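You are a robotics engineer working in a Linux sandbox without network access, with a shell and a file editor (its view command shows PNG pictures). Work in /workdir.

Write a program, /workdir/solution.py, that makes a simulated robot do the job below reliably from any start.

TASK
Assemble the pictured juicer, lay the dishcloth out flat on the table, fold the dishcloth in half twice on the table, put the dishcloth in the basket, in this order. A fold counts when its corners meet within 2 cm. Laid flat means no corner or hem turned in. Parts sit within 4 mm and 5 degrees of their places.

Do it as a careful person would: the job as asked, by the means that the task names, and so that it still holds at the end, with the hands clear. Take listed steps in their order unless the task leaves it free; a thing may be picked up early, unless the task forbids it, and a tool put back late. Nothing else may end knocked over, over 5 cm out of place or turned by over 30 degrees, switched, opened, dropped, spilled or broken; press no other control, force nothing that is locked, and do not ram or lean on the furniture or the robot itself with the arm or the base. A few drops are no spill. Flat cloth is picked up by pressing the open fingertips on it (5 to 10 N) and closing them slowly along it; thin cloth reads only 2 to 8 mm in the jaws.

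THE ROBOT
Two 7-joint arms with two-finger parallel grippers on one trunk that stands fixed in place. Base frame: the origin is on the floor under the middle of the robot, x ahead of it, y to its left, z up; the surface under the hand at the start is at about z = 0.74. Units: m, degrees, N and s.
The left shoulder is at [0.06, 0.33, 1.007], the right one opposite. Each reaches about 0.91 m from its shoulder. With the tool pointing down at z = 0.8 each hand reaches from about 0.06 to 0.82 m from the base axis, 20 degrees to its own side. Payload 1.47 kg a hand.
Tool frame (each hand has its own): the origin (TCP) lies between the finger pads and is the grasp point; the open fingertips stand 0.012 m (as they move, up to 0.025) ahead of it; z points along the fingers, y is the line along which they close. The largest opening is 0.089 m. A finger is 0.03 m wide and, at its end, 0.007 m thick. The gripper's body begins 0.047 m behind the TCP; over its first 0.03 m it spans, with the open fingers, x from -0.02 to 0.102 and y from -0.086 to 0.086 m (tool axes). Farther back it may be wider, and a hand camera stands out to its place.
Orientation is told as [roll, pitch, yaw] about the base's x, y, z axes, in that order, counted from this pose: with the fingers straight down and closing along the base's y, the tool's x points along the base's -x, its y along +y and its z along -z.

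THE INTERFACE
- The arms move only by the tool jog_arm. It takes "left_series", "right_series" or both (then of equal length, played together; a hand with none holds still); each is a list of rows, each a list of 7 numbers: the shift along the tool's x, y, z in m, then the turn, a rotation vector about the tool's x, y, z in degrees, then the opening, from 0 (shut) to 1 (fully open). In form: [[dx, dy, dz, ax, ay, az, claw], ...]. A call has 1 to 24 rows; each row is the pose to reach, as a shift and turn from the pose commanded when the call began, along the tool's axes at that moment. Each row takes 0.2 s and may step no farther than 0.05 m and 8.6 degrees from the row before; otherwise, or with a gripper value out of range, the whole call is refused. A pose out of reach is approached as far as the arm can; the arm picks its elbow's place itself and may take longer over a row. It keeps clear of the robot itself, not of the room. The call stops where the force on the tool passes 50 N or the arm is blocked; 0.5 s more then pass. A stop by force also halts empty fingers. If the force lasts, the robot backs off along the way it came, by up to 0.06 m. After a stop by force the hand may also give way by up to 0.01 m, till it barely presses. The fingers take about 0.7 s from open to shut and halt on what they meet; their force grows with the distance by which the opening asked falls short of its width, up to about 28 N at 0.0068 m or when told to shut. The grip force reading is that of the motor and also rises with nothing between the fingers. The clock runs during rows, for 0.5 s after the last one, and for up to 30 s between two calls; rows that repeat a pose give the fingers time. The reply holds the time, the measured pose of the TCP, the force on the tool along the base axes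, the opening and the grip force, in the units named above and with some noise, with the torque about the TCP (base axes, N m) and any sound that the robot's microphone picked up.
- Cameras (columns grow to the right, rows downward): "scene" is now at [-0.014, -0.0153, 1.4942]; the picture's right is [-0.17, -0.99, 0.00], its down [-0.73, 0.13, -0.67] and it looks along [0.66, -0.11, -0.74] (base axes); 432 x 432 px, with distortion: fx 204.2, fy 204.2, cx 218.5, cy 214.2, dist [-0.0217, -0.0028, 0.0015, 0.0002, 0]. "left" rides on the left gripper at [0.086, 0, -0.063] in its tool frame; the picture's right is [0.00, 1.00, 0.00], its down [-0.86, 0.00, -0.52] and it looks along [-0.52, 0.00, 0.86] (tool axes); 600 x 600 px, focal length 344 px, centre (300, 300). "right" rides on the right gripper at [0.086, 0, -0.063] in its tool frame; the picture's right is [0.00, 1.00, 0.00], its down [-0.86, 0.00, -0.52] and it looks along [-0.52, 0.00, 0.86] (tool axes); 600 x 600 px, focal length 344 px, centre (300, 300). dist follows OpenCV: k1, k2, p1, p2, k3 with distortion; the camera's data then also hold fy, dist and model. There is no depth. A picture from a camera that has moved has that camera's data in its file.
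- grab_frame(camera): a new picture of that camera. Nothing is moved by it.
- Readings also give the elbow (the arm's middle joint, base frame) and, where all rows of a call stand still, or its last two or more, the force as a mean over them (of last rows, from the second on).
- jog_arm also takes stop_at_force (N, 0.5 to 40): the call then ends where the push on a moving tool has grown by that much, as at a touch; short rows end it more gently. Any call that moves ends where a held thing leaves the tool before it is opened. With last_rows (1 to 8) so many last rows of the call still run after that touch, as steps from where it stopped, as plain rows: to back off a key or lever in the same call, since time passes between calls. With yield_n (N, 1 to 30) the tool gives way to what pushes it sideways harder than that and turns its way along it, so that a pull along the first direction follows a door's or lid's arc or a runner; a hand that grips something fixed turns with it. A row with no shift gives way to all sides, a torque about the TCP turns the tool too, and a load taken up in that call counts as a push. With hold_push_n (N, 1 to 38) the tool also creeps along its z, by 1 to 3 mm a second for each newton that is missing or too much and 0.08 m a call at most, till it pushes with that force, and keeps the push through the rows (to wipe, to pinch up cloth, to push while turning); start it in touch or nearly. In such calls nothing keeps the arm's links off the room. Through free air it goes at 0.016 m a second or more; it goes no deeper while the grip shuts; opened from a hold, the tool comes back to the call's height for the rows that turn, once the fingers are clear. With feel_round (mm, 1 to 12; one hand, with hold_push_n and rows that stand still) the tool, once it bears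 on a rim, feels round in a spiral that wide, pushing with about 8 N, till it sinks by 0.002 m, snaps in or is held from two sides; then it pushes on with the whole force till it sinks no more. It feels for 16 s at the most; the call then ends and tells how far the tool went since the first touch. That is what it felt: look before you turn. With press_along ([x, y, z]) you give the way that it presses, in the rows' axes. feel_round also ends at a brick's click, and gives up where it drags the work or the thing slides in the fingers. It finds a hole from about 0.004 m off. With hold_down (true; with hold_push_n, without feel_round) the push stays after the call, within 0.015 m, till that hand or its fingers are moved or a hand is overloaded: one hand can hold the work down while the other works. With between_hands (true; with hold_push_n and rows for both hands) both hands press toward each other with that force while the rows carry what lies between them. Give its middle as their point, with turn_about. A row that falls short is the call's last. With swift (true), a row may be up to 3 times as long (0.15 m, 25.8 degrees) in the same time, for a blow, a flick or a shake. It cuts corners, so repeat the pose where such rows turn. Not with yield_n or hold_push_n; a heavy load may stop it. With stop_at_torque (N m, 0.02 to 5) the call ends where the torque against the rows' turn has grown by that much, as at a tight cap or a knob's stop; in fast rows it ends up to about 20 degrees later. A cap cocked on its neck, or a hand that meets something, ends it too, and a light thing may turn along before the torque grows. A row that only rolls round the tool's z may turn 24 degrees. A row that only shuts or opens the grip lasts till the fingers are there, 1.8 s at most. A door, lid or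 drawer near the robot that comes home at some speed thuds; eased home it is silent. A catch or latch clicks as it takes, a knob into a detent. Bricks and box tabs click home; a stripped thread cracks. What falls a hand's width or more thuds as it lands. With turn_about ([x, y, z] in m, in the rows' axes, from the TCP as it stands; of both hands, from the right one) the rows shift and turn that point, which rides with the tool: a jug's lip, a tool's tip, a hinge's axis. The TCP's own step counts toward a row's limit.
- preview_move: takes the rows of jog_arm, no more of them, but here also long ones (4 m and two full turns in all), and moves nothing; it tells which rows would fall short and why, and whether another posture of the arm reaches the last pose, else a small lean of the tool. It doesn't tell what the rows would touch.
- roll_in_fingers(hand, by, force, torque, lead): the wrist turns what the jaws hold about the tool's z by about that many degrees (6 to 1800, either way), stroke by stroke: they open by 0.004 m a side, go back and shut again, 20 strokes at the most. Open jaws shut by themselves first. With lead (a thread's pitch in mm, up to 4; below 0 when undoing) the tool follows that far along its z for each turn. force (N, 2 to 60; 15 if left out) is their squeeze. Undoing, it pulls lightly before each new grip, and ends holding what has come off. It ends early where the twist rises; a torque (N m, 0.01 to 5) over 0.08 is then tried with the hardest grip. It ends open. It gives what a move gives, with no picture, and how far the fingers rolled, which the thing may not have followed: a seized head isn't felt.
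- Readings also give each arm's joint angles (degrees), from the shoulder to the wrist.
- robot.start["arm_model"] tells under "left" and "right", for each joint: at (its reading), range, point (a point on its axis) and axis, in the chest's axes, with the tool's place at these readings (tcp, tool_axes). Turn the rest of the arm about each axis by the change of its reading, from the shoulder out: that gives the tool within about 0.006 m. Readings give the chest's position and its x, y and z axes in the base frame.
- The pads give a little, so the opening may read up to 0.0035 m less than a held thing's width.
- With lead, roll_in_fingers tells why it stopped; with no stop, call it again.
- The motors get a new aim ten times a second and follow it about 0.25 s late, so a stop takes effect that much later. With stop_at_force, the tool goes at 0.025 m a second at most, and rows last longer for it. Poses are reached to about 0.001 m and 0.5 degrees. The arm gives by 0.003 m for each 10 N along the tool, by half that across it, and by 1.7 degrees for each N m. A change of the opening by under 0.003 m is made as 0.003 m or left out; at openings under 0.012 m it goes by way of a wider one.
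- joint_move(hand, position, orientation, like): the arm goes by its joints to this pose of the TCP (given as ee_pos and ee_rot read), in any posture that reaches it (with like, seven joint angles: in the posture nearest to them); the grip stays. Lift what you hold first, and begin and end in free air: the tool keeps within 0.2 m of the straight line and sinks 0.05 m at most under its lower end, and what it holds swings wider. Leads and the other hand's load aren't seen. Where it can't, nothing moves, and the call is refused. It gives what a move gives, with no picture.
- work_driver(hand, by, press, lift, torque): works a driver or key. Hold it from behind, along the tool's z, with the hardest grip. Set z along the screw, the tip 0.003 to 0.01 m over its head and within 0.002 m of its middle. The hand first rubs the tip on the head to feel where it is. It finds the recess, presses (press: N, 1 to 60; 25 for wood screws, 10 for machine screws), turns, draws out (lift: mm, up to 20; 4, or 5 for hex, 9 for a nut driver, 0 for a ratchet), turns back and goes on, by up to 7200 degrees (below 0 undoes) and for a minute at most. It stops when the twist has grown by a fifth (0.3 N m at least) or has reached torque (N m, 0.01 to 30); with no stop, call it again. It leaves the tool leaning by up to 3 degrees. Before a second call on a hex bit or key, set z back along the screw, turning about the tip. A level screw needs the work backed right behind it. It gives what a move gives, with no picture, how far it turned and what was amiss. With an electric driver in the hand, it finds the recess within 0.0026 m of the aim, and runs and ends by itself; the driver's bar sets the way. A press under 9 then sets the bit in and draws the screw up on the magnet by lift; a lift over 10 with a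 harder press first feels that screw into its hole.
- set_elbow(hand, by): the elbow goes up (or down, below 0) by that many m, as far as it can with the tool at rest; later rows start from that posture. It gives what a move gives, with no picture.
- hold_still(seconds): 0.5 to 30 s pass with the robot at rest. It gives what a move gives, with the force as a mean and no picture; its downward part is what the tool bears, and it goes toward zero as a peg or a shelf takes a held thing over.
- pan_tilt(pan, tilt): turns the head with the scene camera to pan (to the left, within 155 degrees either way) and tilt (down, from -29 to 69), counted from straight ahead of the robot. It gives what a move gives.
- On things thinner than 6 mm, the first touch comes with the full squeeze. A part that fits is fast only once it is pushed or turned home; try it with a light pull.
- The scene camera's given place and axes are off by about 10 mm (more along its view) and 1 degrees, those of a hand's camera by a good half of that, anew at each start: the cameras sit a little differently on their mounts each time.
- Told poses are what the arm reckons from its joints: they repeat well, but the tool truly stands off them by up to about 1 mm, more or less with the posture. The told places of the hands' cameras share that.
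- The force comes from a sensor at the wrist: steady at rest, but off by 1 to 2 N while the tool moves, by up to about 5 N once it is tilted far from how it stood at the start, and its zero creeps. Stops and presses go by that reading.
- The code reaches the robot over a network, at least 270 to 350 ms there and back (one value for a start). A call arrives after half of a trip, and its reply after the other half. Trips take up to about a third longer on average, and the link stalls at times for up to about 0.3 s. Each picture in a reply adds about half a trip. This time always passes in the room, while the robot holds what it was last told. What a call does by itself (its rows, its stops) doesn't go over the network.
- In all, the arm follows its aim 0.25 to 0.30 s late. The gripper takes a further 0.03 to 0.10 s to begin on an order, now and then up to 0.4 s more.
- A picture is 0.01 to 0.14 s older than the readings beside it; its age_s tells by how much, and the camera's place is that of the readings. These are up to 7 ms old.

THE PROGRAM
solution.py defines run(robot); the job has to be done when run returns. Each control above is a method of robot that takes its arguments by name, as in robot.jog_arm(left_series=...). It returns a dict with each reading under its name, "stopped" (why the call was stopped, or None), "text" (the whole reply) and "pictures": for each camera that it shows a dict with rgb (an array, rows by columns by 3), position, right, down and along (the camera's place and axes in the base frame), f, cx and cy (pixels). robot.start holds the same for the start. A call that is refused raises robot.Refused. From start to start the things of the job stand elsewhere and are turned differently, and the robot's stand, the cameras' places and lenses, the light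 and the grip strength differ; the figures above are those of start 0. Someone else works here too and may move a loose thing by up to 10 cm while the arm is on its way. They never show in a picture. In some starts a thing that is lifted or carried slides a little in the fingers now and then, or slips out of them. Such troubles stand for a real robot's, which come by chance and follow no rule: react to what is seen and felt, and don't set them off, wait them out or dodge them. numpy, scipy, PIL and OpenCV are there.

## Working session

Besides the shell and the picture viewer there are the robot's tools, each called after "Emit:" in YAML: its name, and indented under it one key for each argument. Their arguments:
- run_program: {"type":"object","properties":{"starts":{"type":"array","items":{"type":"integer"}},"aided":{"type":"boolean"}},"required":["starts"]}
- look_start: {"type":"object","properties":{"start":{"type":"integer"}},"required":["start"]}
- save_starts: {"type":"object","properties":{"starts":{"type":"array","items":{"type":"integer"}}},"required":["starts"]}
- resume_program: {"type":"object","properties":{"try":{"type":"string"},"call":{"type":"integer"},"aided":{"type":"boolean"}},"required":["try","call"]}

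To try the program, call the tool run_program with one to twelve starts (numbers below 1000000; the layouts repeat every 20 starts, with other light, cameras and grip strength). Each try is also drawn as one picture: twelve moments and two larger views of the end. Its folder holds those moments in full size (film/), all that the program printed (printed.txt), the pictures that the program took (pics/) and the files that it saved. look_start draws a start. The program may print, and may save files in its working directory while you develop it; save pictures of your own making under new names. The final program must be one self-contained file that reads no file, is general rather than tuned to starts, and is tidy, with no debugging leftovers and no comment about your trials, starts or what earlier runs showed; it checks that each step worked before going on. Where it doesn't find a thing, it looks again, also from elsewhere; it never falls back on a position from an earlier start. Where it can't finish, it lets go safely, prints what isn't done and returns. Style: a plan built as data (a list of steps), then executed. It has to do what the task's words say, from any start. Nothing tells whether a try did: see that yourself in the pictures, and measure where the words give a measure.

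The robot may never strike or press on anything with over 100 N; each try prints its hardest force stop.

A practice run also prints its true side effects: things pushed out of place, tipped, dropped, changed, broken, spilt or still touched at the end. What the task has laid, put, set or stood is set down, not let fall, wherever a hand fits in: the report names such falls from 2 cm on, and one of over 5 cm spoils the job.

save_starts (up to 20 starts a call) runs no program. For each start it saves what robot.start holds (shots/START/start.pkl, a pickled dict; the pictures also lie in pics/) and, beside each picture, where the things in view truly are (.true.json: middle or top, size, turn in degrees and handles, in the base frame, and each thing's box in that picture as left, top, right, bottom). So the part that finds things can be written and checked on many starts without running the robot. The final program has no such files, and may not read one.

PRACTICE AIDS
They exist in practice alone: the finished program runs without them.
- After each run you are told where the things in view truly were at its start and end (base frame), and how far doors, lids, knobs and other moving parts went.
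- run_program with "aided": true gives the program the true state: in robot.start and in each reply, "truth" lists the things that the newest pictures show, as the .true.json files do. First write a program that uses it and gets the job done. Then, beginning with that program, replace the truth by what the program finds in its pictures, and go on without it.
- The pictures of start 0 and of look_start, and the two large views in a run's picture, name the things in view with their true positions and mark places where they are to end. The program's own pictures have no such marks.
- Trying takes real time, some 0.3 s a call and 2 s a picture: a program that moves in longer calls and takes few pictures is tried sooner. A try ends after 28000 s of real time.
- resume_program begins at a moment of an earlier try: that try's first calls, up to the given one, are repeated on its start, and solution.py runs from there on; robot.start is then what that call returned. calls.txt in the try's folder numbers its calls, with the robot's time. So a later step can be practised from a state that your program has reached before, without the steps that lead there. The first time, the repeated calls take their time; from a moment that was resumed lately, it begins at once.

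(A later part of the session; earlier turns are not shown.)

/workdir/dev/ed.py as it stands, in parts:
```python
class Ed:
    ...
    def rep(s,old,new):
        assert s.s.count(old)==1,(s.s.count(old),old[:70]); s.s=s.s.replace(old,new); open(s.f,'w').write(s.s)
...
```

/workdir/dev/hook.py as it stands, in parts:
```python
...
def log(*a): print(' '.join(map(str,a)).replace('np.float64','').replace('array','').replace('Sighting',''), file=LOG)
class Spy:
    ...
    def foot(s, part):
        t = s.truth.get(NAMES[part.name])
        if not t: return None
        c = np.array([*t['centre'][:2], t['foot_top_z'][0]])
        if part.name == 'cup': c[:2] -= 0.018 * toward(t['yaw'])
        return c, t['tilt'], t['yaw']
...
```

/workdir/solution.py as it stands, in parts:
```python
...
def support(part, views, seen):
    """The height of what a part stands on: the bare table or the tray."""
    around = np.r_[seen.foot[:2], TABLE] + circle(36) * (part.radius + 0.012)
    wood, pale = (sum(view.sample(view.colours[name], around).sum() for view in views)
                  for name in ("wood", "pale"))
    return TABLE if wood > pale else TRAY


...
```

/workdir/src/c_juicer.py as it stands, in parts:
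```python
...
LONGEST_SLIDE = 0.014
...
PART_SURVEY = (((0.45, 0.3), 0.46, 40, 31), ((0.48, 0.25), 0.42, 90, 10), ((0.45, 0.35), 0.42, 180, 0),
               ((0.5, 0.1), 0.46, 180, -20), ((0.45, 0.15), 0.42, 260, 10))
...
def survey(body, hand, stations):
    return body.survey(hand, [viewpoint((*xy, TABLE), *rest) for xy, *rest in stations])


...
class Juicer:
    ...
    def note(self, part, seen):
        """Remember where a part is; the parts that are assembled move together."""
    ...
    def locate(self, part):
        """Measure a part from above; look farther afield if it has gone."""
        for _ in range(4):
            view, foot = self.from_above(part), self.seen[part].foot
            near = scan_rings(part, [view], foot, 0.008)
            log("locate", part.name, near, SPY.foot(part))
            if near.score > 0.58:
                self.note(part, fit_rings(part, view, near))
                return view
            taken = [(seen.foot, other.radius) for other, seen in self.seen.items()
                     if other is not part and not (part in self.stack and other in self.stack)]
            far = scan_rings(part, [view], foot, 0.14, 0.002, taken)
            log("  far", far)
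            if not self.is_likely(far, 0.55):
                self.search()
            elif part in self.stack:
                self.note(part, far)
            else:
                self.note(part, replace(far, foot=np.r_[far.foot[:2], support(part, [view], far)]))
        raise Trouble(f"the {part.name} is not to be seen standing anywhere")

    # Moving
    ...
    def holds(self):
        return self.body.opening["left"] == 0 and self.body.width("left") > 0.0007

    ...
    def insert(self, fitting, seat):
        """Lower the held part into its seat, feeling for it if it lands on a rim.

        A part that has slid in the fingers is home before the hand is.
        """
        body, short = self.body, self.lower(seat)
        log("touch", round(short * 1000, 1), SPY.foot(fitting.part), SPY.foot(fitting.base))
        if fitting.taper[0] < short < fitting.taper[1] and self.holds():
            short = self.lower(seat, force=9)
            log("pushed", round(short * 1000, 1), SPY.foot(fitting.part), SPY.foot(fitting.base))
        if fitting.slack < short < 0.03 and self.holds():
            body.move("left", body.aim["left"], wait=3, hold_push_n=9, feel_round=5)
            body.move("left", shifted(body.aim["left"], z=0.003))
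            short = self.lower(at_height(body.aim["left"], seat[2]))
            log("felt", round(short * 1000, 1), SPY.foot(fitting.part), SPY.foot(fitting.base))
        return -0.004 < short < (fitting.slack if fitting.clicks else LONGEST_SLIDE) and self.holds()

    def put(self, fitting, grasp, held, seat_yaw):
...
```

```bash
cd /workdir && sed -n 420,700p src/e_cloth.py; cat src/f_plan.py; cat dev/hook.py dev/x20.py
```

```text
        self.look_at_basket()
        lack = max(self.place()[0] + CLOTH_SIZE[1] + 0.04, self.edge + CLOTH_SIZE[0] + 0.012) - self.basket.front()
        if lack > 0.014:
            self.move_basket(replace(self.basket, centre=self.basket.centre + (lack + 0.004, 0)))

    def iron(self, spot, way):
        """Hold the cloth down at a spot with one finger, and stroke it some way with the other."""
        tools = [tips_at(spot, TABLE + 0.001, bearing(way) + side) for side in (90, 270)]
        for tool in sorted(tools, key=lambda tool: abs(self.body.arms["right"].roll(tool))):
            stroked = shifted(tool, PINCH_OPENING / 2 * way)
            if (min(self.clearance(tool, 0.0), self.clearance(stroked, PINCH_OPENING)) > 0.004
                    and self.body.reaches("right", tool, stroked)):
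                self.hover("right", tool, 0.0)
                self.body.move("right", shifted(tool, z=0.008), step=0.02)
                return self.smooth_out({"right": way})

    def is_flat(self):
        """Whether the cloth was last seen flat, and where the hands can fold it."""
        outline, middle = self.outline, self.place() + CLOTH_SIZE[::-1] / (2, -2)
        return (outline.fills(CLOTH_SIZE, 0.0095, 0.011, 0.0088) and outline.points[:, 0].min() > self.edge - 0.012
                and abs(outline.askew) < 20 and length(outline.centre - middle) < 0.08 and self.ridge_pinches())

    def iron_corners(self):
        """If the cloth lies flat but for curled corners, stroke those outward and look again."""
        if self.outline.fills(CLOTH_SIZE, 0.012, 0.011, 0.03) and self.outline.curls():
            for corner, way, cut in self.outline.curls():
                log("iron", corner, cut)
                self.iron(corner - min(2 * cut + 0.014, 0.05) * way, way)
            self.look()

    def choose_hem(self, count, remedy):
        """The far long hem if it lies open: laid down at the near side, it is turned over and can be stroked flat."""
        hem = not remedy and self.outline.far_hem(0.03 + 0.012 * ((count + 2) % 3))
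        log("far", remedy, hem and (hem.left.place, hem.right.place, hem.share, bool(self.can_take(hem))))
        return hem if hem and self.can_take(hem) else self.best_hem(short=remedy == "short hem")

    def spread(self):
        """Shake the cloth out until it is seen to lie flat.

        Where a round gets nowhere, the next takes the top layer of a cloth that lies double, or a short hem
        of one that lies nearly open.  When it comes to that again, the cloth is drawn out by one corner.
        """
        remedies, last = [], 0.0
        for count in self.rounds:
            self.look()
            if self.is_in_basket():
                self.draw_out()
                self.look()
            self.make_room()
            self.iron_corners()
            if self.is_flat():
                return
            openness, remedy = self.outline.openness, None
            if abs(openness - last) < 0.05 and openness < 0.94:
                remedy = "top layer" if openness < 0.7 else "short hem"
                remedies.append(remedy)
            last = 0.0 if remedy else openness
            self.depth = TOP_LAYER_DEPTH if remedy == "top layer" else HEM_DEPTH
            hem = (not remedy or remedies.count(remedy) % 2) and self.choose_hem(count, remedy)
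            try:
                self.shake_out(hem) if hem else self.draw_out()
            except Trouble:
                log("SLIP", sys.exc_info()[1])
                self.put_down()
        raise Trouble("the dishcloth does not lie flat")

    # Folding

    def ridge_pinches(self):
        """Pinches at both ends of the flat cloth's middle line; none unless there is room for them."""
        left, right = self.outline.ends(toward(-90))
        along = unit(right - left)
        tools = {hand: tips_at(spot, TABLE, bearing(-along), opening=PINCH_OPENING)
                 for hand, spot in (("right", right - RIDGE_INSET * along), ("left", left + RIDGE_INSET * along))}
        if all(self.clearance(tool, PINCH_OPENING) > 0.004 and self.body.reaches(hand, tool)
               for hand, tool in tools.items()):
            return {hand: Pinch(tool, np.zeros(2)) for hand, tool in tools.items()}
        return {}

    def fold_lengthwise(self):
        """Pinch up the middle line with both hands, let the halves hang and lay them down together."""
        pinches = self.ridge_pinches()
        yaw = pinches["right"].tool[5]
        away = toward(yaw - 90)
        for hand, pinch in pinches.items():
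            self.hover(hand, pinch.tool)
            if not self.outline.shows_in(self.body.look(hand)):
                raise Trouble("the dishcloth has moved")
        if not self.pinch(pinches):
            raise Trouble("the hands have not got hold of the dishcloth")
        for path, step, wait in ((RIDGE_RISE, 0.02, 5), (RIDGE_FALL, 0.0495, 1)):
            self.carry({hand: [pose(pinch.tool[:2] + out * away, TABLE + up, yaw) for out, up in path]
                        for hand, pinch in pinches.items()}, step=step, wait=wait)
            log("ridge", SPY.cloth())
        self.let_go(dict.fromkeys(HANDS, away), 0.03, 0.026)
        self.look()
        if not self.is_strip():
            raise Trouble("the corners of the first fold do not meet")

    def is_strip(self):
        """Whether the cloth was last seen neatly folded once, lying either way."""
        measures = np.array([CLOTH_SIZE / (1, 2), (0.018, 0.014), (0.012, 0.009)])
        return self.outline.fills(*measures, 0.024) or self.outline.fills(*measures[:, ::-1], 0.024)

    def slide(self, end, way, goal, goal_way):
        """Press on the folded cloth behind an end that points some way, and lead that end to a goal."""
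        body, path = self.body, []
        start, stop = end - SLIDE_INSET * way, goal - SLIDE_INSET * goal_way
        twist = wrap(bearing(goal_way) - bearing(way))
        tool = tips_at(start, TABLE + 0.004, 90 + wrap(bearing(goal_way), 180) - twist, opening=SLIDE_OPENING)
        self.hover("right", tool, SLIDE_OPENING)
        if not self.outline.shows_in(body.look("right")):
            raise Trouble("the dishcloth has moved")
        for share in np.linspace(0, 1, 9)[1:]:
            place = start + share * (stop - start)
            rim = place + (self.outline.points - start) @ turn(-share * twist * UP)[:2, :2]
            back = sum(self.basket.distance(rim - (each, 0)).min() < 0.003 for each in np.arange(10) * 0.003) * 0.003
            path.append(pose(place - start - (back, 0), 0, share * twist))
        body.move("right", shifted(tool, z=0.008), step=0.02)
        body.move("right", body.aim["right"], wait=9, hold_push_n=4)
        body.move("right", *(body.aim["right"] + shift for shift in path), step=0.012, hold_push_n=4)
        body.move("right", shifted(body.aim["right"], z=0.06))
        log("slid", SPY.cloth())

    def lane(self):
        """Where the folded cloth is to meet the table's edge, beside the base, and the way that it runs from there."""
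        brink = np.array([self.edge, max(BESIDE_BASE - 0.022, self.end + 0.083)])
        return brink, unit((CLOTH_SIZE[0], max(brink[1], self.end + 0.11) - brink[1]))

    def is_in_lane(self):
        """Whether the strip was last seen straight, with one end at the table's edge."""
        if not self.outline.fills(CLOTH_SIZE[::-1] / (2, 1), 0.016, 0.012, 0.024):
            return False
        (tail, head), (brink, way) = self.outline.ends(toward(180)), self.lane()
        return length(head - brink) < 0.05 and unit(tail - head) @ way > 0.98

    def turn_to_edge(self):
        """Lead the strip's right end to the table's edge, and then its other end straight behind that."""
        brink, way = self.lane()
        if length(self.outline.sides[0]) > CLOTH_SIZE[1] or length(self.outline.ends(-way)[1] - brink) > 0.05:
            tail, head = self.outline.ends(toward(-90) if length(self.outline.sides[0]) > CLOTH_SIZE[1] else -way)
            self.slide(head, unit(head - tail), brink - 0.018 * way, -way)
            self.outline.centre = brink + (CLOTH_SIZE[0] / 2, 0.03)
            self.look()
        for _ in range(3):
            farthest = sorted((corner.place for corner in self.outline.quad), key=lambda place: length(place - brink))[2:]
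            far_right, far_left = sorted(farthest, key=lambda place: bearing(place - brink))
            self.slide((far_left + far_right) / 2, across(unit(far_right - far_left)),
                       brink + (CLOTH_SIZE[0] - 0.012) * way, way)
            self.look()
            if self.is_in_lane():
                return
        raise Trouble("the dishcloth does not lie straight at the table's edge")

    def jut_out(self):
        """Pull the near end over the table's edge, in the lane if it is far off that; tell where the ends are then."""
        (tail, head), (brink, onward) = self.outline.ends(toward(180)), self.lane()
        way = unit(head - tail)
        meets = head + way * (self.edge - head[0]) / way[0]
        if -0.03 < meets[1] - brink[1] < 0.012 and -way @ onward > 0.98:
            brink, onward = meets, -way
        log("jut", tail, head, meets, brink)
        self.slide(head, way, brink - OVERHANG * onward, -onward)
        return brink + (length(head - tail) - OVERHANG) * onward, brink - OVERHANG * onward

    def scoop(self, tail, head):
        """Take the end that juts out between the fingers, from below and above; tell how deep they hold it."""
        body, inward = self.body, unit(tail - head)
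        brink = head + inward * (self.edge - head[0]) / inward[0]

        def jaws(low, opening):
            onward, up = low + opening / 2 * toward(SCOOP_LEAN)
            return np.r_[tips_at(brink + onward * inward, TABLE + up, bearing(inward) + 90, SCOOP_LEAN * inward,
                                 opening), opening]

        way = [jaws(low, 0.085) for low in SCOOP_PATH]
        body.travel("right", way[0][:6], TABLE + 0.16, 0.085)
        SPY.snap()
        if body.move("right", *way[1:], step=0.012):
            body.move("right", *way[1::-1], step=0.012)
            raise Trouble("the right hand is held up at the table's edge")
        body.move("right", *(jaws(SCOOP_PATH[-1], opening) for opening in np.linspace(0.085, 0, 10)), wait=3)
        log("scooped", body.width("right"), SPY.cloth())
        SPY.snap()
        if not self.holds("right"):
            raise Trouble("the right hand has not got hold of the dishcloth")
        return length(brink - head) + SCOOP_PATH[-1][0]

    def fold_across(self):
        """Take one end at the table's edge and lay it over onto the other."""
        tail, head = self.jut_out()
        depth, inward = self.scoop(tail, head), unit(tail - head)
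        start = self.tips("right")
        end = pose(tail - (depth + 0.003) * inward, TABLE + 0.01, start[5], -15 * inward)
        self.carry({"right": [shifted(start + share * (end - start), z=0.12 * math.sin(share * math.pi) ** 0.8)
                              for share in (1 - np.cos(np.linspace(0, 3.14, 15)[1:])) / 2]}, step=0.02, wait=1)
        log("over", SPY.cloth())
        SPY.snap()
        self.let_go({"right": inward}, PINCH_OPENING)
        SPY.snap()
        self.outline.centre, self.asides = (3 * tail + head) / 4, iter(STOW_ASIDES)
        self.look()
        if not self.is_packet():
            raise Trouble("the corners of the second fold do not meet")

    def is_packet(self):
        """Whether the cloth was last seen neatly folded twice, and clear of the basket."""
        return (self.outline.fills(CLOTH_SIZE[::-1] / 2, (0.014, 0.016), (0.014, 0.009), 0.02)
                and self.basket.distance(self.outline.points).min() > 0)

    # Stowing

    def basket_way(self, depth, aside):
        """Poses that trail the hanging cloth over the basket's left end, pitched no more than the reach needs.

        The fingers lean toward the cloth's free end, so that its layers are bent little and keep together.
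        """
        drop, arm = CLOTH_SIZE[0] / 2 - depth, self.body.arms["right"]
        for pitch in range(0, 27, 3):
            lengthwise, way = (toward(self.basket.yaw + angle) for angle in (0, 0.55 * pitch))
            end = self.basket.centre + (0.08 - depth) * lengthwise - aside * across(way) - (pitch / 2000, 0)
            hang = drop * toward(pitch)[0] + CLOTH_SIZE[1] / 4 * toward(pitch)[1]
            poses = [pose(end - back * way, BASKET_FLOOR + 0.015 + up, bearing(way) + 270,
                          pitch * across(way) - np.interp(up, (0, 0.13), STOW_LEANS) * lengthwise)
                     for back, up in laying_curve(hang + 0.004, 0.2)]
            if not any(arm.strain(tips_at(tips, tips[2], tips[5], tips[3:5])) for tips in poses[9:]):
                break
        log("basket way", pitch, 1)
        return [shifted(poses[0], -0.035 * way, 0.045), shifted(poses[0], -0.035 * way), *poses], way

    def fetch_basket(self):
        """Look at the basket, and draw it near and straight enough for the hand to work in it."""
        self.look_at_basket()
        x, y = self.basket.centre
        self.move_basket(Basket(np.array([min(x, STOW_PLACE), y]), min(self.basket.yaw, STOW_YAW)))

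    def return_basket(self):
        """Slide the basket back to where it belongs."""
        self.move_basket(self.basket_home)
        if length(self.basket.centre - self.basket_home.centre) > 0.04 or abs(self.basket.yaw - self.basket_home.yaw) > 24:
            raise Trouble("the basket does not stand in its place")

    def stow(self):
        """Take the folded cloth by its creased end and lay it in the basket, trailing it over the rim."""
        tail, head = self.jut_out()
        self.fetch_basket()
        aside = np.clip(BESIDE_BASE - head[1], 0, next(self.asides, 0.0))
        log("aside", aside, STOW_LEANS)
        laying, way = self.basket_way(self.scoop(tail + (0, aside), head + (0, aside)), aside)
        start, rise = self.tips("right"), laying[0][2] - TABLE
        lifting = [pose(start[:2] + (back, 0), start[2] + up, start[5], start[3:5] * (1 - up / rise))
                   for back, up in laying_curve(rise, 0.13)[::-1]]
        self.carry({"right": [*lifting, laying[0]]}, step=0.02, wait=3)
        log("over", SPY.cloth())
        SPY.snap()
        self.carry({"right": laying[1:]}, step=0.03)
        log("laid", SPY.cloth())
        SPY.snap()
        self.let_go({"right": way}, 0.03, 0.01)
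        SPY.snap()
        self.outline = Outline(self.look_at_basket(), self.basket.centre, z=BASKET_FLOOR + 0.003)
        log("look", SPY.outline(self.outline))
        log("stowed", self.basket.distance(self.outline.points).max())
        if not self.is_in_basket():
            raise Trouble("the dishcloth is not in the basket")
        if not self.outline.fills(CLOTH_SIZE / 2, 0.0125, 0.0125, 0.0145):
            raise Trouble("the dishcloth has not kept its folds")

    def is_in_basket(self):
        return self.basket.distance(self.outline.points).max() < 0.01


# ---------------------------------------------------------------- the plan

SETBACKS = 8


@dataclass(frozen=True)
class Step:
    """An action that raises Trouble unless it has worked, and how to recover from that.

    After a trouble, work goes on with the last step that finds things as it needs them.
    """
    goal: str
    action: Callable
    recover: Callable
    ready: Callable = lambda: True


def make_plan(body, juicer, cloth):
    return [
        Step("find the juicer's parts", juicer.search, juicer.put_back),
        Step("true up the left camera", juicer.true_up, juicer.put_back),
        *(Step(f"fit the {fitting.part.name}", partial(juicer.fit, fitting), juicer.put_back) for fitting in FITTINGS),
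        Step("find the dishcloth and the basket", cloth.search, juicer.put_back),
        Step("lay the dishcloth out flat", cloth.spread, cloth.put_down),
        Step("fold the dishcloth once", cloth.fold_lengthwise, cloth.recover, cloth.is_flat),
        Step("turn the dishcloth to the table's edge", cloth.turn_to_edge, cloth.recover, cloth.is_strip),
        Step("fold the dishcloth again", cloth.fold_across, cloth.recover, cloth.is_in_lane),
        Step("put the dishcloth in the basket", cloth.stow, cloth.recover, cloth.is_packet),
        Step("slide the basket back", cloth.return_basket, cloth.put_down),
        Step("take the hands clear", partial(body.park, "right"), cloth.put_down),
    ]


def attempt(action, goal, troubles):
    """Whether an action has worked."""
    try:
        log("STEP", goal)
        action()
    except troubles as trouble:
        print(f"could not {goal}: {trouble}")
        log("TROUBLE", trouble)
        return False
    return True


def execute(plan, troubles):
    """Work through the steps; tell which are not done."""
    count, setbacks = 0, 0
    while count < len(plan) and setbacks <= SETBACKS:
        if attempt(plan[count].action, plan[count].goal, troubles):
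            count += 1
            continue
        setbacks += 1
        for _ in range(3):
            if attempt(plan[count].recover, "let go and look again", troubles):
                break
        while not plan[count].ready():
            count -= 1
    return [step.goal for step in plan[count:]]


def run(robot):
    body = Body(robot)
    juicer = Juicer(body)
    undone = execute(make_plan(body, juicer, Cloth(body, juicer)), (Trouble, ValueError, robot.Refused))
    print("not done: " + "; ".join(undone) if undone else "done")


# ---- practice-only logging ----
import pickle, time, traceback, sys
np.set_printoptions(precision=4, suppress=True, linewidth=200)
LOG = open("log.txt", "w", buffering=1)
NAMES={'stand':'juicer stand','cup':'juice cup','strainer':'pip strainer','sieve':'pulp sieve','lime cone':'lime cone','lemon cone':'lemon cone','dome':'dust dome','grip':'dome grip'}
def log(*a): print(' '.join(map(str,a)).replace('np.float64','').replace('array','').replace('Sighting',''), file=LOG)
class Spy:
    def __init__(s, robot):
        s._r = robot; s.start = robot.start; s.Refused = robot.Refused; s.n = 0; s.truth = {}; s.t = 0; s.hist=[]; s.t0=time.time(); s.note(robot.start)
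    def note(s, r):
        for t in r.get('truth') or []: s.truth[t['name']] = t
        if r.get('truth'): s.hist.append((s.n, r['truth'], {k:v for k,v in r.items() if k.endswith(('ee_pos','ee_rot','width','time_s'))}))
    def __getattr__(s, name):
        f = getattr(s._r, name)
        def call(**kw):
            keep_state(s.n)
            try: r = f(**kw)
            except s.Refused as e:
                s.n += 1; log(f'  #{s.n} {name} REFUSED', e); raise
            s.n += 1; s.note(r); s.t = r.get('time_s', s.t)
            if name == 'grab_frame': log(f'  #{s.n} pic', kw['camera']); return r
            hs = [h for h in HANDS if h + '_series' in kw or kw.get('hand') == h] or ['left']
            o = {k: v for k, v in kw.items() if k not in ('left_series', 'right_series', 'position', 'orientation', 'like', 'hand', 'press_along')}
            extra = [l.replace('out of reach, approached as far as the arm can', 'OOR') for l in r['text'].split('\n') if not l.startswith(('left_', 'right_', 'time_s', 'chest', 'head', 'truth')) and l.strip() and 'stops so far' not in l and 'all rows' not in l.lower() and 'joints allow' not in l]
            log(f'  #{s.n} {s.t} {name[:5]}', len(kw.get(hs[0] + '_series', [])), o or '', *[f"{h[0]} {r[h+'_ee_pos']} {r[h+'_ee_rot']} F{r.get(h+'_mean force', r[h+'_wrist_force'])} w{r[h+'_grip_width']}" for h in hs], 'STOP ' + r['stopped'].split('; the commanded')[0].replace('the force on the tool changed by as much as was asked','force') if r['stopped'] else '', ' | '.join(l for l in extra if not (r['stopped'] and l[:15] in r['stopped']))[:300], {k:v for k,v in r.items() if k not in s.start and k not in ('truth','stopped','text') and 'mean' not in k and 'allow' not in k and 'stopped' not in k and 'reach' not in k and k not in ('heard','stops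 so far')} or '')
            return r
        return call
    def foot(s, part):
        t = s.truth.get(NAMES[part.name])
        if not t: return None
        c = np.array([*t['centre'][:2], t['foot_top_z'][0]])
        if part.name == 'cup': c[:2] -= 0.018 * toward(t['yaw'])
        return c, t['tilt'], t['yaw']
real_run = run
def run(robot):
    global SPY
    SPY = Spy(robot)
    try: experiment(SPY)
    except Exception:
        log(traceback.format_exc()); print(traceback.format_exc().strip().split('\n')[-1][:200])
    finally:
        keep_state(SPY.n); pickle.dump(STATES, open('states.pkl', 'wb'))
        pickle.dump(SPY.hist, open('truth.pkl', 'wb'))
        if BODIES: pickle.dump(BODIES[0].cameras, open('cameras.pkl', 'wb'))
        log('wall', round(time.time() - SPY.t0), 'sim', SPY.t)
BODIES = []
_init = Body.__init__
def _init2(self, robot): _init(self, robot); BODIES.append(self)
Body.__init__ = _init2
def _cloth(s):
    t = s.truth.get('dishcloth')
    return t and ('CLOTH', t['own_corners'], t['lies_open'], t['top_z'])
def _outline(s, o):
    return ('OUT area %.4f whole %d askew %.0f' % (o.openness * CLOTH_SIZE.prod(), o.whole, o.askew), [(*np.round(c.place, 3).tolist(), round(float(c.quality), 2)) for c in o.corners], s.cloth())
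Spy.cloth, Spy.outline = _cloth, _outline
def fake_juicer(robot, b):
    J = Juicer(b); t = robot.truth['juicer stand']
    J.seen[STAND] = Sighting(np.r_[t['centre'][:2], TABLE]); J.level = lambda: 0.973
    return J
STANDS = [[0.383, -0.042], [0.458, 0.15], [0.43, 0.047], [0.431, 0.0], [0.409, 0.132], [0.329, 0.007], [0.442, -0.045], [0.309, -0.029], [0.386, 0.048], [0.295, 0.149], [0.317, 0.143], [0.308, -0.037], [0.337, -0.003], [0.338, 0.189], [0.407, -0.016], [0.445, 0.125], [0.491, 0.149], [0.384, 0.125], [0.344, 0.033], [0.413, 0.077]]
def layout_index(robot):
    return int(np.argmin(np.linalg.norm(np.array(STANDS) - robot.truth['juicer stand']['centre'][:2], axis=1)))
def real_juicer(robot, b):
    J = Juicer(b); J.search(); J.true_up(); J.level = lambda: 0.973
    return J
STATES = {}; LIVE = {}
def _track(cls):
    init = cls.__init__
    def init2(self, *a): init(self, *a); LIVE[cls.__name__] = self
    cls.__init__ = init2
for _c in (Body, Juicer, Cloth): _track(_c)
def _plain(v):
    if isinstance(v, dict): return ('dict', [(_plain(k), _plain(x)) for k, x in v.items()])
    if isinstance(v, (list, tuple)): return (type(v).__name__, [_plain(x) for x in v])
    if isinstance(v, Part): return ('part', v.name)
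    if isinstance(v, Fitting): return ('fitting', v.part.name)
    if isinstance(v, (Arm, Sighting, Outline, Corner, Basket, Pinch, Hem)): return ('obj', type(v).__name__, _plain(dict(v.__dict__)))
    return ('raw', v)
def _live(v):
    if v[0] == 'dict': return {_live(k): _live(x) for k, x in v[1]}
    if v[0] in ('list', 'tuple'): return {'list': list, 'tuple': tuple}[v[0]](map(_live, v[1]))
    if v[0] == 'fitting': return next(f for f in FITTINGS if f.part.name == v[1])
    if v[0] == 'part': return next(p for p in PARTS if p.name == v[1])
    if v[0] == 'obj': o = object.__new__(globals()[v[1]]); o.__dict__.update(_live(v[2])); return o
    return v[1]
def keep_state(n):
    with suppress(Exception): STATES[n] = pickle.dumps({k: _plain({a: x for a, x in o.__dict__.items() if not callable(x) and a not in ('robot', 'body', 'juicer', 'views', 'level', 'reading')}) for k, o in LIVE.items()})
def restored(robot):
    import base64, zlib
    n, blob = pickle.loads(zlib.decompress(base64.b64decode(STATE))); st = pickle.loads(blob); robot.n = n
    b, J, C = (object.__new__(c) for c in (Body, Juicer, Cloth))
    for o in (b, J, C): o.__dict__.update(_live(st[type(o).__name__])); LIVE[type(o).__name__] = o
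    b.robot, b.reading, J.body, J.views, C.body, C.juicer = robot, robot.start, b, [], b, J
    if len(J.stack) < 8: J.level = lambda: 0.973
    BODIES.append(b)
    return b, J, C
SNAP = []
def _snap(s):
    for cam in SNAP: s.grab_frame(camera=cam)
Spy.snap = _snap
def true_corners(): return np.array(SPY.truth['dishcloth']['own_corners'])
def try_pinch(b, C, hand, spot, inward, yaw, inner, opening, lean, force, steps=12):
    yaw = yaw + wrap(bearing(across(inward)) - yaw, 180)
    tool = tips_at(spot + (inner - opening / 2) * inward, TABLE + 0.0006, yaw, lean * inward, opening)
    b.move(hand, np.r_[shifted(tool, z=0.04), opening], shifted(tool, z=0.012), step=0.02, wait=1)
    shares = np.r_[np.zeros(7), np.linspace(0, 1, steps)]
    C.rub(hand, b.aim[hand], np.outer(shares, opening / 2 * inward), opening * (1 - shares), force)
    lifted = shifted(tool, opening / 2 * inward, 0.012)
    for _ in range(2):
        if not b.move(hand, np.r_[lifted, 0], wait=1): break
    C.pinches[hand] = Pinch(tips_at(spot + (inner - PINCH_OPENING / 2) * inward, TABLE, yaw, (0, 0), PINCH_OPENING), inward, spot)
    return lifted
def experiment(robot):
    global SETBACKS, ROUNDS
    SETBACKS = 3; ROUNDS = 11
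    real_run(robot)
```

```bash
cd /workdir && grep -n -A24 "===== cup" runs/063_start107/log.txt | cut -c1-220; grep -n -A22 "===== cup" runs/062_start160/log.txt | cut -c1-220
```

```text
31:===== cup
32-  #22 54.5 jog_a 4  l [0.2883, 0.0074, 0.8596] [-0.1, 31.3, 125.2] F[0.0, 0.2, 0.1] w0.0888   
33-  #23 pic left
34-locate stand (foot=([ 0.3095, -0.03  ,  0.74  ]), score=1.3504258394241333, tilt=(0.0, 0.0)) (([ 0.309, -0.029,  0.74 ]), 0, -41.0)
35-  #24 59.1 jog_a 15  l [0.4237, 0.3325, 0.9111] [0.3, 31.0, -179.5] F[-0.1, 0.2, 0.0] w0.0888   
36-  #25 pic left
37-locate cup (foot=([0.465 , 0.3315, 0.744 ]), score=0.9814800024032593, tilt=(0.0, 0.0)) (([0.4653, 0.3319, 0.744 ]), 0, 10.0)
38-  #26 64.3 jog_a 17  l [0.4132, 0.3222, 0.9037] [4.4, 0.0, -79.5] F[-0.2, 0.2, 0.0] w0.0888   
39-  #27 pic left
40-take (foot=([0.4649, 0.3318, 0.744 ]), score=0.8366053714361908, tilt=(0.0, 0.0)) (foot=([0.465, 0.331, 0.744]), score=0.6288361313749726, tilt=(0.0, 0.0)) (([0.4653, 0.3319, 0.744 ]), 0, 10.0)
41-  #28 66.5 jog_a 3  l [0.412, 0.3235, 0.8526] [4.6, -0.1, -81.6] F[0.0, 0.3, 0.1] w0.0276   
42-  #29 67.8 jog_a 2  l [0.4136, 0.3246, 0.853] [4.6, -0.1, -81.6] F[-0.1, 0.2, 0.2] w0.0276   
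43-  #30 69.2 jog_a 2  l [0.412, 0.3239, 0.8529] [4.6, -0.1, -81.5] F[-0.1, 0.5, 0.0] w0.0276   
44-  #31 71.5 jog_a 1 {'stop_at_force': 6} l [0.4127, 0.3236, 0.8195] [4.6, -0.1, -81.6] F[-0.1, 0.2, 0.0] w0.0276   
45-  #32 73.8 jog_a 6  l [0.4129, 0.3236, 0.8198] [4.7, -0.1, -81.5] F[-0.13, 0.32, 0.01] w0.0   
46-  #33 75.7 jog_a 3  l [0.4129, 0.3237, 0.8198] [4.7, -0.1, -81.5] F[-0.09, 0.35, -0.01] w0.028   
47-RETRY (([0.4134, 0.3253, 0.744 ]), 0, 12.0)
48-  #34 81.5 jog_a 24  l [0.3147, 0.0398, 0.8789] [9.0, 25.9, 146.1] F[0.3, 0.6, 0.3] w0.0664   
49-  #35 83.2 jog_a 4  l [0.2855, 0.004, 0.859] [0.1, 31.2, 124.8] F[0.3, 0.1, 0.3] w0.0883   
50-  #36 pic left
51-locate stand (foot=([ 0.3095, -0.0294,  0.74  ]), score=1.321939468383789, tilt=(0.0, 0.0)) (([ 0.309, -0.029,  0.74 ]), 0, -41.0)
52-  #37 87.9 jog_a 15  l [0.4236, 0.3316, 0.911] [-0.2, 30.9, -179.9] F[0.4, 0.2, 0.2] w0.0883   
53-  #38 pic left
54-locate cup (foot=([0.4714, 0.3248, 0.744 ]), score=0.2845700681209564, tilt=(0.0, 0.0)) (([0.4134, 0.3253, 0.744 ]), 0, 12.0)
55-  far (foot=([0.4134, 0.3243, 0.744 ]), score=0.8578974604606628, tilt=(0.0, 0.0))
33:===== cup
34-  #21 48.8 jog_a 4  l [0.3553, -0.0093, 0.8599] [0.0, 31.2, 131.0] F[-0.6, 1.4, -0.4] w0.0888   
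35-  #22 pic left
36-locate stand (foot=([ 0.3825, -0.041 ,  0.74  ]), score=1.3290513753890991, tilt=(0.0, 0.0)) (([ 0.383, -0.042,  0.74 ]), 0, -106.0)
37-  #23 53.0 jog_a 13  l [0.4226, 0.3327, 0.9101] [0.2, 31.3, -179.7] F[-0.8, -0.3, 0.0] w0.0888   
38-  #24 pic left
39-locate cup (foot=([0.4635, 0.333 , 0.744 ]), score=0.9573690295219421, tilt=(0.0, 0.0)) (([0.4653, 0.3319, 0.744 ]), 0, 10.0)
40-  #25 57.6 jog_a 16  l [0.4122, 0.3241, 0.904] [4.4, -0.1, -80.4] F[-0.1, -0.1, -0.1] w0.0888   
41-  #26 pic left
42-take (foot=([0.4643, 0.3328, 0.744 ]), score=0.8177042576158098, tilt=(0.0, 0.0)) (foot=([0.4651, 0.3327, 0.744 ]), score=0.6704064353593282, tilt=(0.0, 0.0)) (([0.4653, 0.3319, 0.744 ]), 0, 10.0)
43-  #27 59.7 jog_a 3  l [0.412, 0.3245, 0.8528] [4.3, -0.1, -81.0] F[-0.1, 0.0, -0.1] w0.0275   
44-  #28 61.9 jog_a 1 {'stop_at_force': 6} l [0.4124, 0.3255, 0.8194] [4.3, -0.1, -81.0] F[0.8, 0.2, 0.8] w0.0275   
45-  #29 64.2 jog_a 6  l [0.412, 0.3253, 0.8191] [4.3, 0.0, -81.0] F[-0.18, -0.03, 0.08] w0.0   
46-  #30 66.0 jog_a 3  l [0.412, 0.3253, 0.8192] [4.3, 0.0, -81.0] F[-0.26, -0.06, 0.01] w0.0281   
47-RETRY (([0.4353, 0.3229, 0.744 ]), 0, 10.0)
48-  #31 71.7 jog_a 24  l [0.3615, 0.0044, 0.8786] [3.4, 29.6, 138.7] F[-0.9, 1.3, -0.4] w0.0837   
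49-  #32 73.4 jog_a 2  l [0.3563, -0.0107, 0.8591] [-0.2, 31.2, 131.0] F[-0.6, 1.3, -0.7] w0.0883   
50-  #33 pic left
51-locate stand (foot=([ 0.3833, -0.0412,  0.74  ]), score=1.3234044313430786, tilt=(0.0, 0.0)) (([ 0.383, -0.042,  0.74 ]), 0, -106.0)
52-  #34 77.5 jog_a 13  l [0.4233, 0.3333, 0.9102] [0.1, 31.1, -179.5] F[-0.9, -0.4, 0.0] w0.0883   
53-  #35 pic left
54-locate cup (foot=([0.4618, 0.3348, 0.744 ]), score=0.3461173474788666, tilt=(0.0, 0.0)) (([0.4343, 0.3229, 0.744 ]), 0, 10.0)
55-  far (foot=([0.4348, 0.3253, 0.744 ]), score=0.863462507724762, tilt=(0.0, 0.0))
```

```bash
cd /workdir && sed -n 55,85p runs/063_start107/log.txt | cut -c1-220; sed -n 55,80p runs/062_start160/log.txt | cut -c1-220; ls runs/063_start107/pics | head -50 | tr '\n' ' '
```

```text
  far (foot=([0.4134, 0.3243, 0.744 ]), score=0.8578974604606628, tilt=(0.0, 0.0))
  #39 91.4 jog_a 9  l [0.3838, 0.2956, 0.9105] [0.1, 31.4, -135.7] F[0.3, 0.5, 0.1] w0.0883   
  #40 pic left
locate cup (foot=([0.4139, 0.3248, 0.744 ]), score=0.9462376236915588, tilt=(0.0, 0.0)) (([0.4134, 0.3253, 0.744 ]), 0, 12.0)
  #41 95.6 jog_a 12  l [0.4188, 0.3774, 0.9038] [4.4, -0.1, 174.1] F[0.4, 0.0, 0.0] w0.0883   
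  #42 pic left
take (foot=([0.4136, 0.3244, 0.744 ]), score=0.802611015729445, tilt=(0.0, 0.0)) (foot=([0.4132, 0.3253, 0.744 ]), score=0.6331738809516698, tilt=(0.0, 0.0)) (([0.4134, 0.3253, 0.744 ]), 0, 12.0)
  #43 99.5 jog_a 12  l [0.4665, 0.3267, 0.8529] [4.5, 0.0, 93.0] F[0.2, 0.4, 0.2] w0.028   
  #44 101.8 jog_a 1 {'stop_at_force': 6} l [0.4674, 0.327, 0.8338] [3.9, -0.2, 93.0] F[-0.1, -0.1, 1.8] w0.028 STOP stopped in row 1 (left hand): force  
RETRY (([0.4144, 0.3253, 0.743 ]), 2, 12.0)
  #45 105.9 jog_a 16  l [0.2854, 0.0037, 0.8589] [0.3, 31.1, 124.8] F[0.2, 0.5, 0.3] w0.0888   
  #46 pic left
locate stand (foot=([ 0.3093, -0.0295,  0.74  ]), score=1.321825385093689, tilt=(0.0, 0.0)) (([ 0.309, -0.029,  0.74 ]), 0, -41.0)
  #47 111.8 jog_a 21  l [0.3837, 0.2959, 0.9098] [0.1, 31.1, -136.0] F[0.1, 0.0, -0.5] w0.0888   
  #48 pic left
locate cup (foot=([0.4141, 0.3249, 0.744 ]), score=0.9341689348220825, tilt=(0.0, 0.0)) (([0.4134, 0.3253, 0.744 ]), 0, 12.0)
  #49 116.1 jog_a 12  l [0.4192, 0.3768, 0.9036] [4.6, 0.0, 173.9] F[0.0, 0.4, 0.1] w0.0888   
  #50 pic left
take (foot=([0.4138, 0.3242, 0.744 ]), score=0.7939789530846654, tilt=(0.0, 0.0)) (foot=([0.4132, 0.3251, 0.744 ]), score=0.6321123760191996, tilt=(0.0, 0.0)) (([0.4134, 0.3253, 0.744 ]), 0, 12.0)
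  #51 118.7 jog_a 5  l [0.4422, 0.3684, 0.8522] [4.8, -0.1, 147.1] F[0.1, 0.4, 0.5] w0.028   
  #52 121.0 jog_a 1 {'stop_at_force': 6} l [0.4421, 0.368, 0.8191] [4.8, -0.1, 147.1] F[0.1, 0.2, 0.1] w0.028   
  #53 123.5 jog_a 6  l [0.4422, 0.3681, 0.819] [4.9, -0.2, 147.2] F[0.14, 0.28, 0.13] w0.0056   
held (foot=([0.4138, 0.3242, 0.744 ]), score=0.7939789530846654, tilt=(0.0, 0.0)) (([0.4135, 0.324 , 0.744 ]), 0, 13.0)
  #54 125.1 jog_a 3  l [0.4419, 0.3682, 0.8388] [4.7, -0.1, 147.2] F[0.0, 0.3, -1.0] w0.0056   
  #55 129.7 jog_a 18  l [0.3081, 0.0217, 0.8639] [4.8, -0.4, -180.0] F[-0.1, 0.6, -0.9] w0.0056   
  #56 131.1 jog_a 2  l [0.3084, 0.0221, 0.8642] [4.8, -0.4, 180.0] F[-0.12, 0.47, -0.83] w0.0056   
  #57 132.4 jog_a 2  l [0.3083, 0.0221, 0.865] [4.8, -0.4, 180.0] F[0.0, 0.4, -1.0] w0.0056   
  #58 136.2 jog_a 15 {'stop_at_force': 4} l [0.3089, 0.0226, 0.8313] [5.2, -0.3, 179.9] F[-0.7, 0.8, 1.0] w0.0056 STOP stopped in row 14 (left hand): force  
touch 0.3 (([ 0.3083, -0.0297,  0.756 ]), 0, 45.0) (([ 0.309, -0.029,  0.74 ]), 0, -41.0)
  #59 137.9 jog_a 4  l [0.3088, 0.0221, 0.8315] [5.0, -0.3, 180.0] F[-0.07, 0.43, 0.09] w0.0136   
  #60 139.3 jog_a 2  l [0.3088, 0.0223, 0.8762] [5.0, -0.2, 180.0] F[0.1, 0.7, -0.1] w0.0136   
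  far (foot=([0.4348, 0.3253, 0.744 ]), score=0.863462507724762, tilt=(0.0, 0.0))
  #36 79.3 jog_a 2  l [0.394, 0.326, 0.9101] [0.1, 31.0, 179.4] F[-1.0, -0.1, 0.0] w0.0883   
  #37 pic left
locate cup (foot=([0.4338, 0.3243, 0.744 ]), score=0.9554730653762817, tilt=(0.0, 0.0)) (([0.4343, 0.3229, 0.744 ]), 0, 10.0)
  #38 84.7 jog_a 19  l [0.4818, 0.3024, 0.9032] [4.4, 0.1, 65.9] F[-0.1, 0.3, 0.1] w0.0883   
  #39 pic left
take (foot=([0.434 , 0.3239, 0.744 ]), score=0.7794694978412817, tilt=(0.0, 0.0)) (foot=([0.4335, 0.3241, 0.744 ]), score=0.7553810006366966, tilt=(0.0, 0.0)) (([0.4343, 0.3229, 0.744 ]), 0, 10.0)
  #40 88.3 jog_a 11  l [0.4668, 0.3653, 0.8525] [4.6, 0.0, 141.1] F[-0.3, 0.5, -0.3] w0.0273   
  #41 90.5 jog_a 1 {'stop_at_force': 6} l [0.4675, 0.3649, 0.8189] [4.6, 0.0, 141.0] F[-0.1, 0.5, -0.2] w0.0273   
  #42 93.4 jog_a 6  l [0.4675, 0.3649, 0.8192] [4.8, 0.0, 140.9] F[-0.33, 0.52, -0.12] w0.0051   
held (foot=([0.434 , 0.3239, 0.744 ]), score=0.7794694978412817, tilt=(0.0, 0.0)) (([0.4332, 0.3245, 0.744 ]), 0, 8.0)
  #43 94.9 jog_a 3  l [0.4668, 0.3647, 0.8391] [4.5, 0.0, 141.0] F[-0.3, 0.4, -1.3] w0.0051   
  #44 99.1 jog_a 16  l [0.3828, 0.0106, 0.8653] [4.7, 0.0, 179.9] F[-0.3, 0.5, -1.3] w0.0051   
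  #45 100.4 jog_a 2  l [0.3828, 0.0111, 0.8649] [4.6, 0.0, 179.9] F[-0.25, 0.43, -1.35] w0.0051   
  #46 104.1 jog_a 15 {'stop_at_force': 4} l [0.3835, 0.0112, 0.8311] [5.0, 0.0, 179.8] F[-0.2, 0.7, 0.4] w0.0051 STOP stopped in row 14 (left hand): force  
touch -0.1 (([ 0.3827, -0.0412,  0.756 ]), 0, 47.0) (([ 0.383, -0.042,  0.74 ]), 0, -106.0)
  #47 105.8 jog_a 4  l [0.3835, 0.0112, 0.8311] [5.0, 0.0, 179.8] F[-0.24, 0.54, -0.11] w0.014   
  #48 107.0 jog_a 2  l [0.3832, 0.0111, 0.8761] [5.1, 0.1, 179.9] F[-0.5, 0.5, -0.3] w0.014   
  #49 110.5 jog_a 13  l [0.3559, -0.0108, 0.9222] [0.1, 30.9, 131.1] F[-0.8, 1.6, -0.4] w0.0888   
  #50 pic left
sits (foot=([ 0.3821, -0.0411,  0.756 ]), score=0.9958728859034944, tilt=(0.0, 0.0)) (([ 0.3827, -0.0412,  0.756 ]), 0, 47.0)
STEP fit the strainer
===== strainer
  #51 116.8 jog_a 24  l [0.3057, 0.2888, 0.8907] [-0.2, 31.2, -90.2] F[0.0, -2.0, 0.9] w0.0888   
  #52 117.8 jog_a 1  l [0.3052, 0.2893, 0.862] [-0.3, 31.2, -90.2] F[0.0, -1.9, 0.7] w0.0888   
  #53 pic left
000_left.json 000_left.png 000_right.json 000_right.png 000_scene.json 000_scene.png 007_left.json 007_left.png 010_left.json 010_left.png 012_left.json 012_left.png 015_left.json 015_left.png 017_left.json 017_left.png 020_left.json 020_left.png 024_left.json 024_left.png 027_left.json 027_left.png 029_left.json 029_left.png 032_left.json 032_left.png 035_left.json 035_left.png 046_left.json 046_left.png 049_left.json 049_left.png 051_left.json 051_left.png 054_left.json 054_left.png 059_left.json 059_left.png 062_left.json 062_left.png 064_left.json 064_left.png 080_left.json 080_left.png 084_left.json 084_left.png 086_left.json 086_left.png 100_left.json 100_left.png 
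```

View /workdir/start0/pics/000_scene.png

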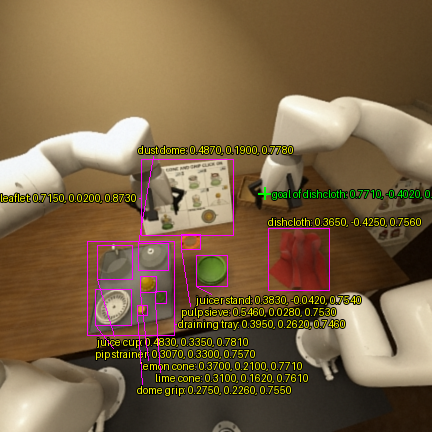

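```bash
cd /workdir && cp -r src /tmp/src_before_tidy && python3 - <<'E'
exec(open('dev/ed.py').read())
e=Ed('src/c_juicer.py')
e.rep("""                self.note(part, replace(far, foot=np.r_[far.foot[:2], support(part, [view], far)]))
""","""                self.note(part, replace(far, foot=np.r_[far.foot[:2], support(part, [view], far)]))
                self.views = survey(self.body, "left", PART_SURVEY)
""")
e.rep("""        A part that has slid in the fingers is home before the hand is.
""","""        A part that has slid in the fingers is home before the hand is, and may leave them there.
""")
e.rep("""        return -0.004 < short < (fitting.slack if fitting.clicks else LONGEST_SLIDE) and self.holds()
""","""        return -0.004 < short < (fitting.slack if fitting.clicks else LONGEST_SLIDE) or not self.holds()
""")
E
cat > dev/build.sh <<'E'
#!/bin/bash
# build.sh [experiment file]: with a file, a practice build; without, the final program
cd /workdir
if [ -n "$1" ]; then cat src/*.py dev/hook.py "$1" > solution.py; else cat src/*.py | grep -v '^ *log(' | grep -v '^ *SPY.snap()' > solution.py; fi
python3 -m py_compile solution.py && rm -rf __pycache__
E
dev/build.sh; awk 'length>120{print FILENAME": "FNR": "length}' solution.py; grep -n "SPY\|log(\|sys\." solution.py; wc -l solution.py
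python3 - <<'E'
import ast,re
src=open('/workdir/solution.py').read(); t=ast.parse(src)
names=[n.name for n in ast.walk(t) if isinstance(n,(ast.FunctionDef,ast.ClassDef))]+[x.id for n in t.body if isinstance(n,ast.Assign) for x in n.targets if isinstance(x,ast.Name)]
for n in names:
    if len(re.findall(r'\b'+n+r'\b',src))<2: print('unused',n)
for n in t.body:
    if isinstance(n,(ast.Import,ast.ImportFrom)):
        for a in n.names:
            nm=a.asname or a.name
            if len(re.findall(r'\b'+nm+r'\b',src))<2: print('unused import',nm)
for f in ast.walk(t):
    if isinstance(f,ast.FunctionDef):
        st={x.id for x in ast.walk(f) if isinstance(x,ast.Name) and isinstance(x.ctx,ast.Store)}|{a.arg for a in f.args.args}
        ld={x.id for x in ast.walk(f) if isinstance(x,ast.Name) and isinstance(x.ctx,ast.Load)}
        u=st-ld-{'_','self'}
        if u: print(f.name,u)
attrs=set(re.findall(r'self\.(\w+)',src))
for a in attrs:
    if len(re.findall(r'\.'+a+r'\b',src))<2 and ('def '+a) not in src: print('attr',a)
E
```

```text
solution.py: 1495: 122
solution.py: 1516: 121
solution.py: 1633: 121
solution.py: 1649: 122
solution.py: 1836: 122
solution.py: 1922: 123
160:        return np.log(cv2.GaussianBlur(self.rgb.astype(np.float32), (0, 0), 0.8) + 6)
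2010 solution.py
unused SCOOP_DEPTH
```

```bash
cd /workdir && for n in 1495 1516 1633 1649 1836 1922; do sed -n "$((n-1)),$((n+1))p" solution.py; echo ----; done; grep -n "SCOOP_DEPTH" src/*.py; cat dev/f7.py; ls dev
```

```text
    def hem_ways(self, span, lines):
        """Both hands' ways as they hold a hem along lines (x, y, z, direction); one behind the other, they lean apart."""
        ways = {"left": [], "right": []}
----
        body.follow({hand: [np.r_[shifted(body.aim[hand], shift * way), opening]
                            for shift in (opening / 2, opening / 2 + stroke)] for hand, way in ways.items()}, step=0.004)
        body.follow({hand: [shifted(body.aim[hand], z=0.06)] for hand in ways}, step=0.02)
----
            ways = self.hem_ways(span, [(x, y - PINCH_OPENING / 2, TABLE + 0.008, 0)])
            if all(self.clearance(self.holding_pose(hand, way[0]), PINCH_OPENING) > 0.008 for hand, way in ways.items()):
                break
----
        long = hem.long or span > 0.31
        way, ways = toward(180 if long else 90), (self.ways_inward if long else self.ways_leftward)(span, hem.share, flap)
        self.carry({hand: way[:1] for hand, way in ways.items()}, step=0.03, wait=4)
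----
        for _ in range(3):
            farthest = sorted((corner.place for corner in self.outline.quad), key=lambda place: length(place - brink))[2:]
            far_right, far_left = sorted(farthest, key=lambda place: bearing(place - brink))
----
        self.move_basket(self.basket_home)
        if length(self.basket.centre - self.basket_home.centre) > 0.04 or abs(self.basket.yaw - self.basket_home.yaw) > 24:
            raise Trouble("the basket does not stand in its place")
----
src/e_cloth.py:24:SCOOP_DEPTH = 0.021
"""f7.py RUNS: every stow: corner offsets (toward crease, toward hems) ordered bottom layer first; rim distance when hanging"""
import sys,re,glob,ast,itertools,numpy as np
def cloth(l):
    m=re.search(r"\('CLOTH', (\[\[.*?\]\]), ([\d.]+), ([\d.]+)\)",l)
    return m and np.array(ast.literal_eval(m[1]))
I=lambda v:re.sub(r' +',' ',str(np.round(1000*np.array(v)).astype(int))).replace('[ ','[')
D=lambda c:round(1000*max(np.linalg.norm(a-b) for a,b in itertools.combinations(c,2)))
for r in sys.argv[1:]:
  for d in sorted(glob.glob(f'/workdir/runs/{int(r):03d}_start*'),key=lambda s:int(s.split('start')[1])):
    L=open(d+'/log.txt').read().split('\n')
    for s in [i for i,l in enumerate(L) if l.startswith('basket way')]:
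        back=lambda key:next(l for l in L[s::-1] if re.match(key,l)); fwd=lambda key:next((l for l in L[s:] if re.match(key,l)),None)
        if not fwd('stowed'): continue
        c=cloth(back('slid')); sc=cloth(back('scooped')); o=np.argsort(c[:,2]); e=cloth(fwd('released'))
        yaw=np.radians(float(re.search(r'yaw=(-?\d+)',back(r'basket [\d.]+ '))[1]))
        f=lambda c,u,v:''.join(I([(p-np.median(c,0))[:2]@u,(p-np.median(c,0))[:2]@v]) for p in c[o])+f' D{D(c)}'
        U=np.array([-1,0]),np.array([0,1]); fr=fwd('frame'); nums=np.array(re.findall(r'-?[\d.]+',fr),float)
        print(d.split('start')[1],'F2 D%d z%s'%(D(c),I(c[o,2]-.74)),'| sc D%d'%D(sc),'|',back('aside').split()[1][:5],'| IN',f(e,np.array([np.cos(yaw),np.sin(yaw)]),-np.array([np.sin(yaw),-np.cos(yaw)])),'z'+I(e[o,2]-.745),'ex',I([nums[:4].min(),nums[:4].max(),nums[4:].max()]))
build.sh
bway.py
cache
cal.py
cal2.py
cal3.py
cal4.py
calt.py
caps.py
col.py
crop.py
cs.py
data.py
e_cloth_017.py
ed.py
ends.py
env.py
f1.py
f2.py
f3.py
f4.py
f5.py
f6.py
f7.py
f8.py
f9.py
flat.py
flip.py
grips.py
hook.py
j10.py
j9.py
jsum.py
k1.py
layouts.py
lg.py
lib0.py
looks.py
mkset.py
mont.py
pics.py
pr.sh
prof.py
prof2.py
prof3.py
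res.sh
room.py
sec.sh
seq.py
sheet.py
sides.py
slides.py
snaps.sh
src_028
src_035
src_048
src_055
src_056
src_059
strip.py
sum.py
t1.py
t2.py
t_cal.py
t_cal2.py
t_cal3.py
t_find.py
t_hang.py
t_heap.py
t_ik.py
t_lay.py
t_open.py
t_reach.py
t_room.py
t_side.py
t_state.py
t_stow.py
t_sup.py
t_tilt.py
top.py
two.py
x1.py
x10.py
x10h.py
x11.py
x12.py
x13.py
x14.py
x15.py
x16.py
x17.py
x18.py
x19.py
x2.py
x20.py
x21.py
x22.py
x3.py
x4.py
x5.py
x6.py
x7.py
x8.py
x9.py
```

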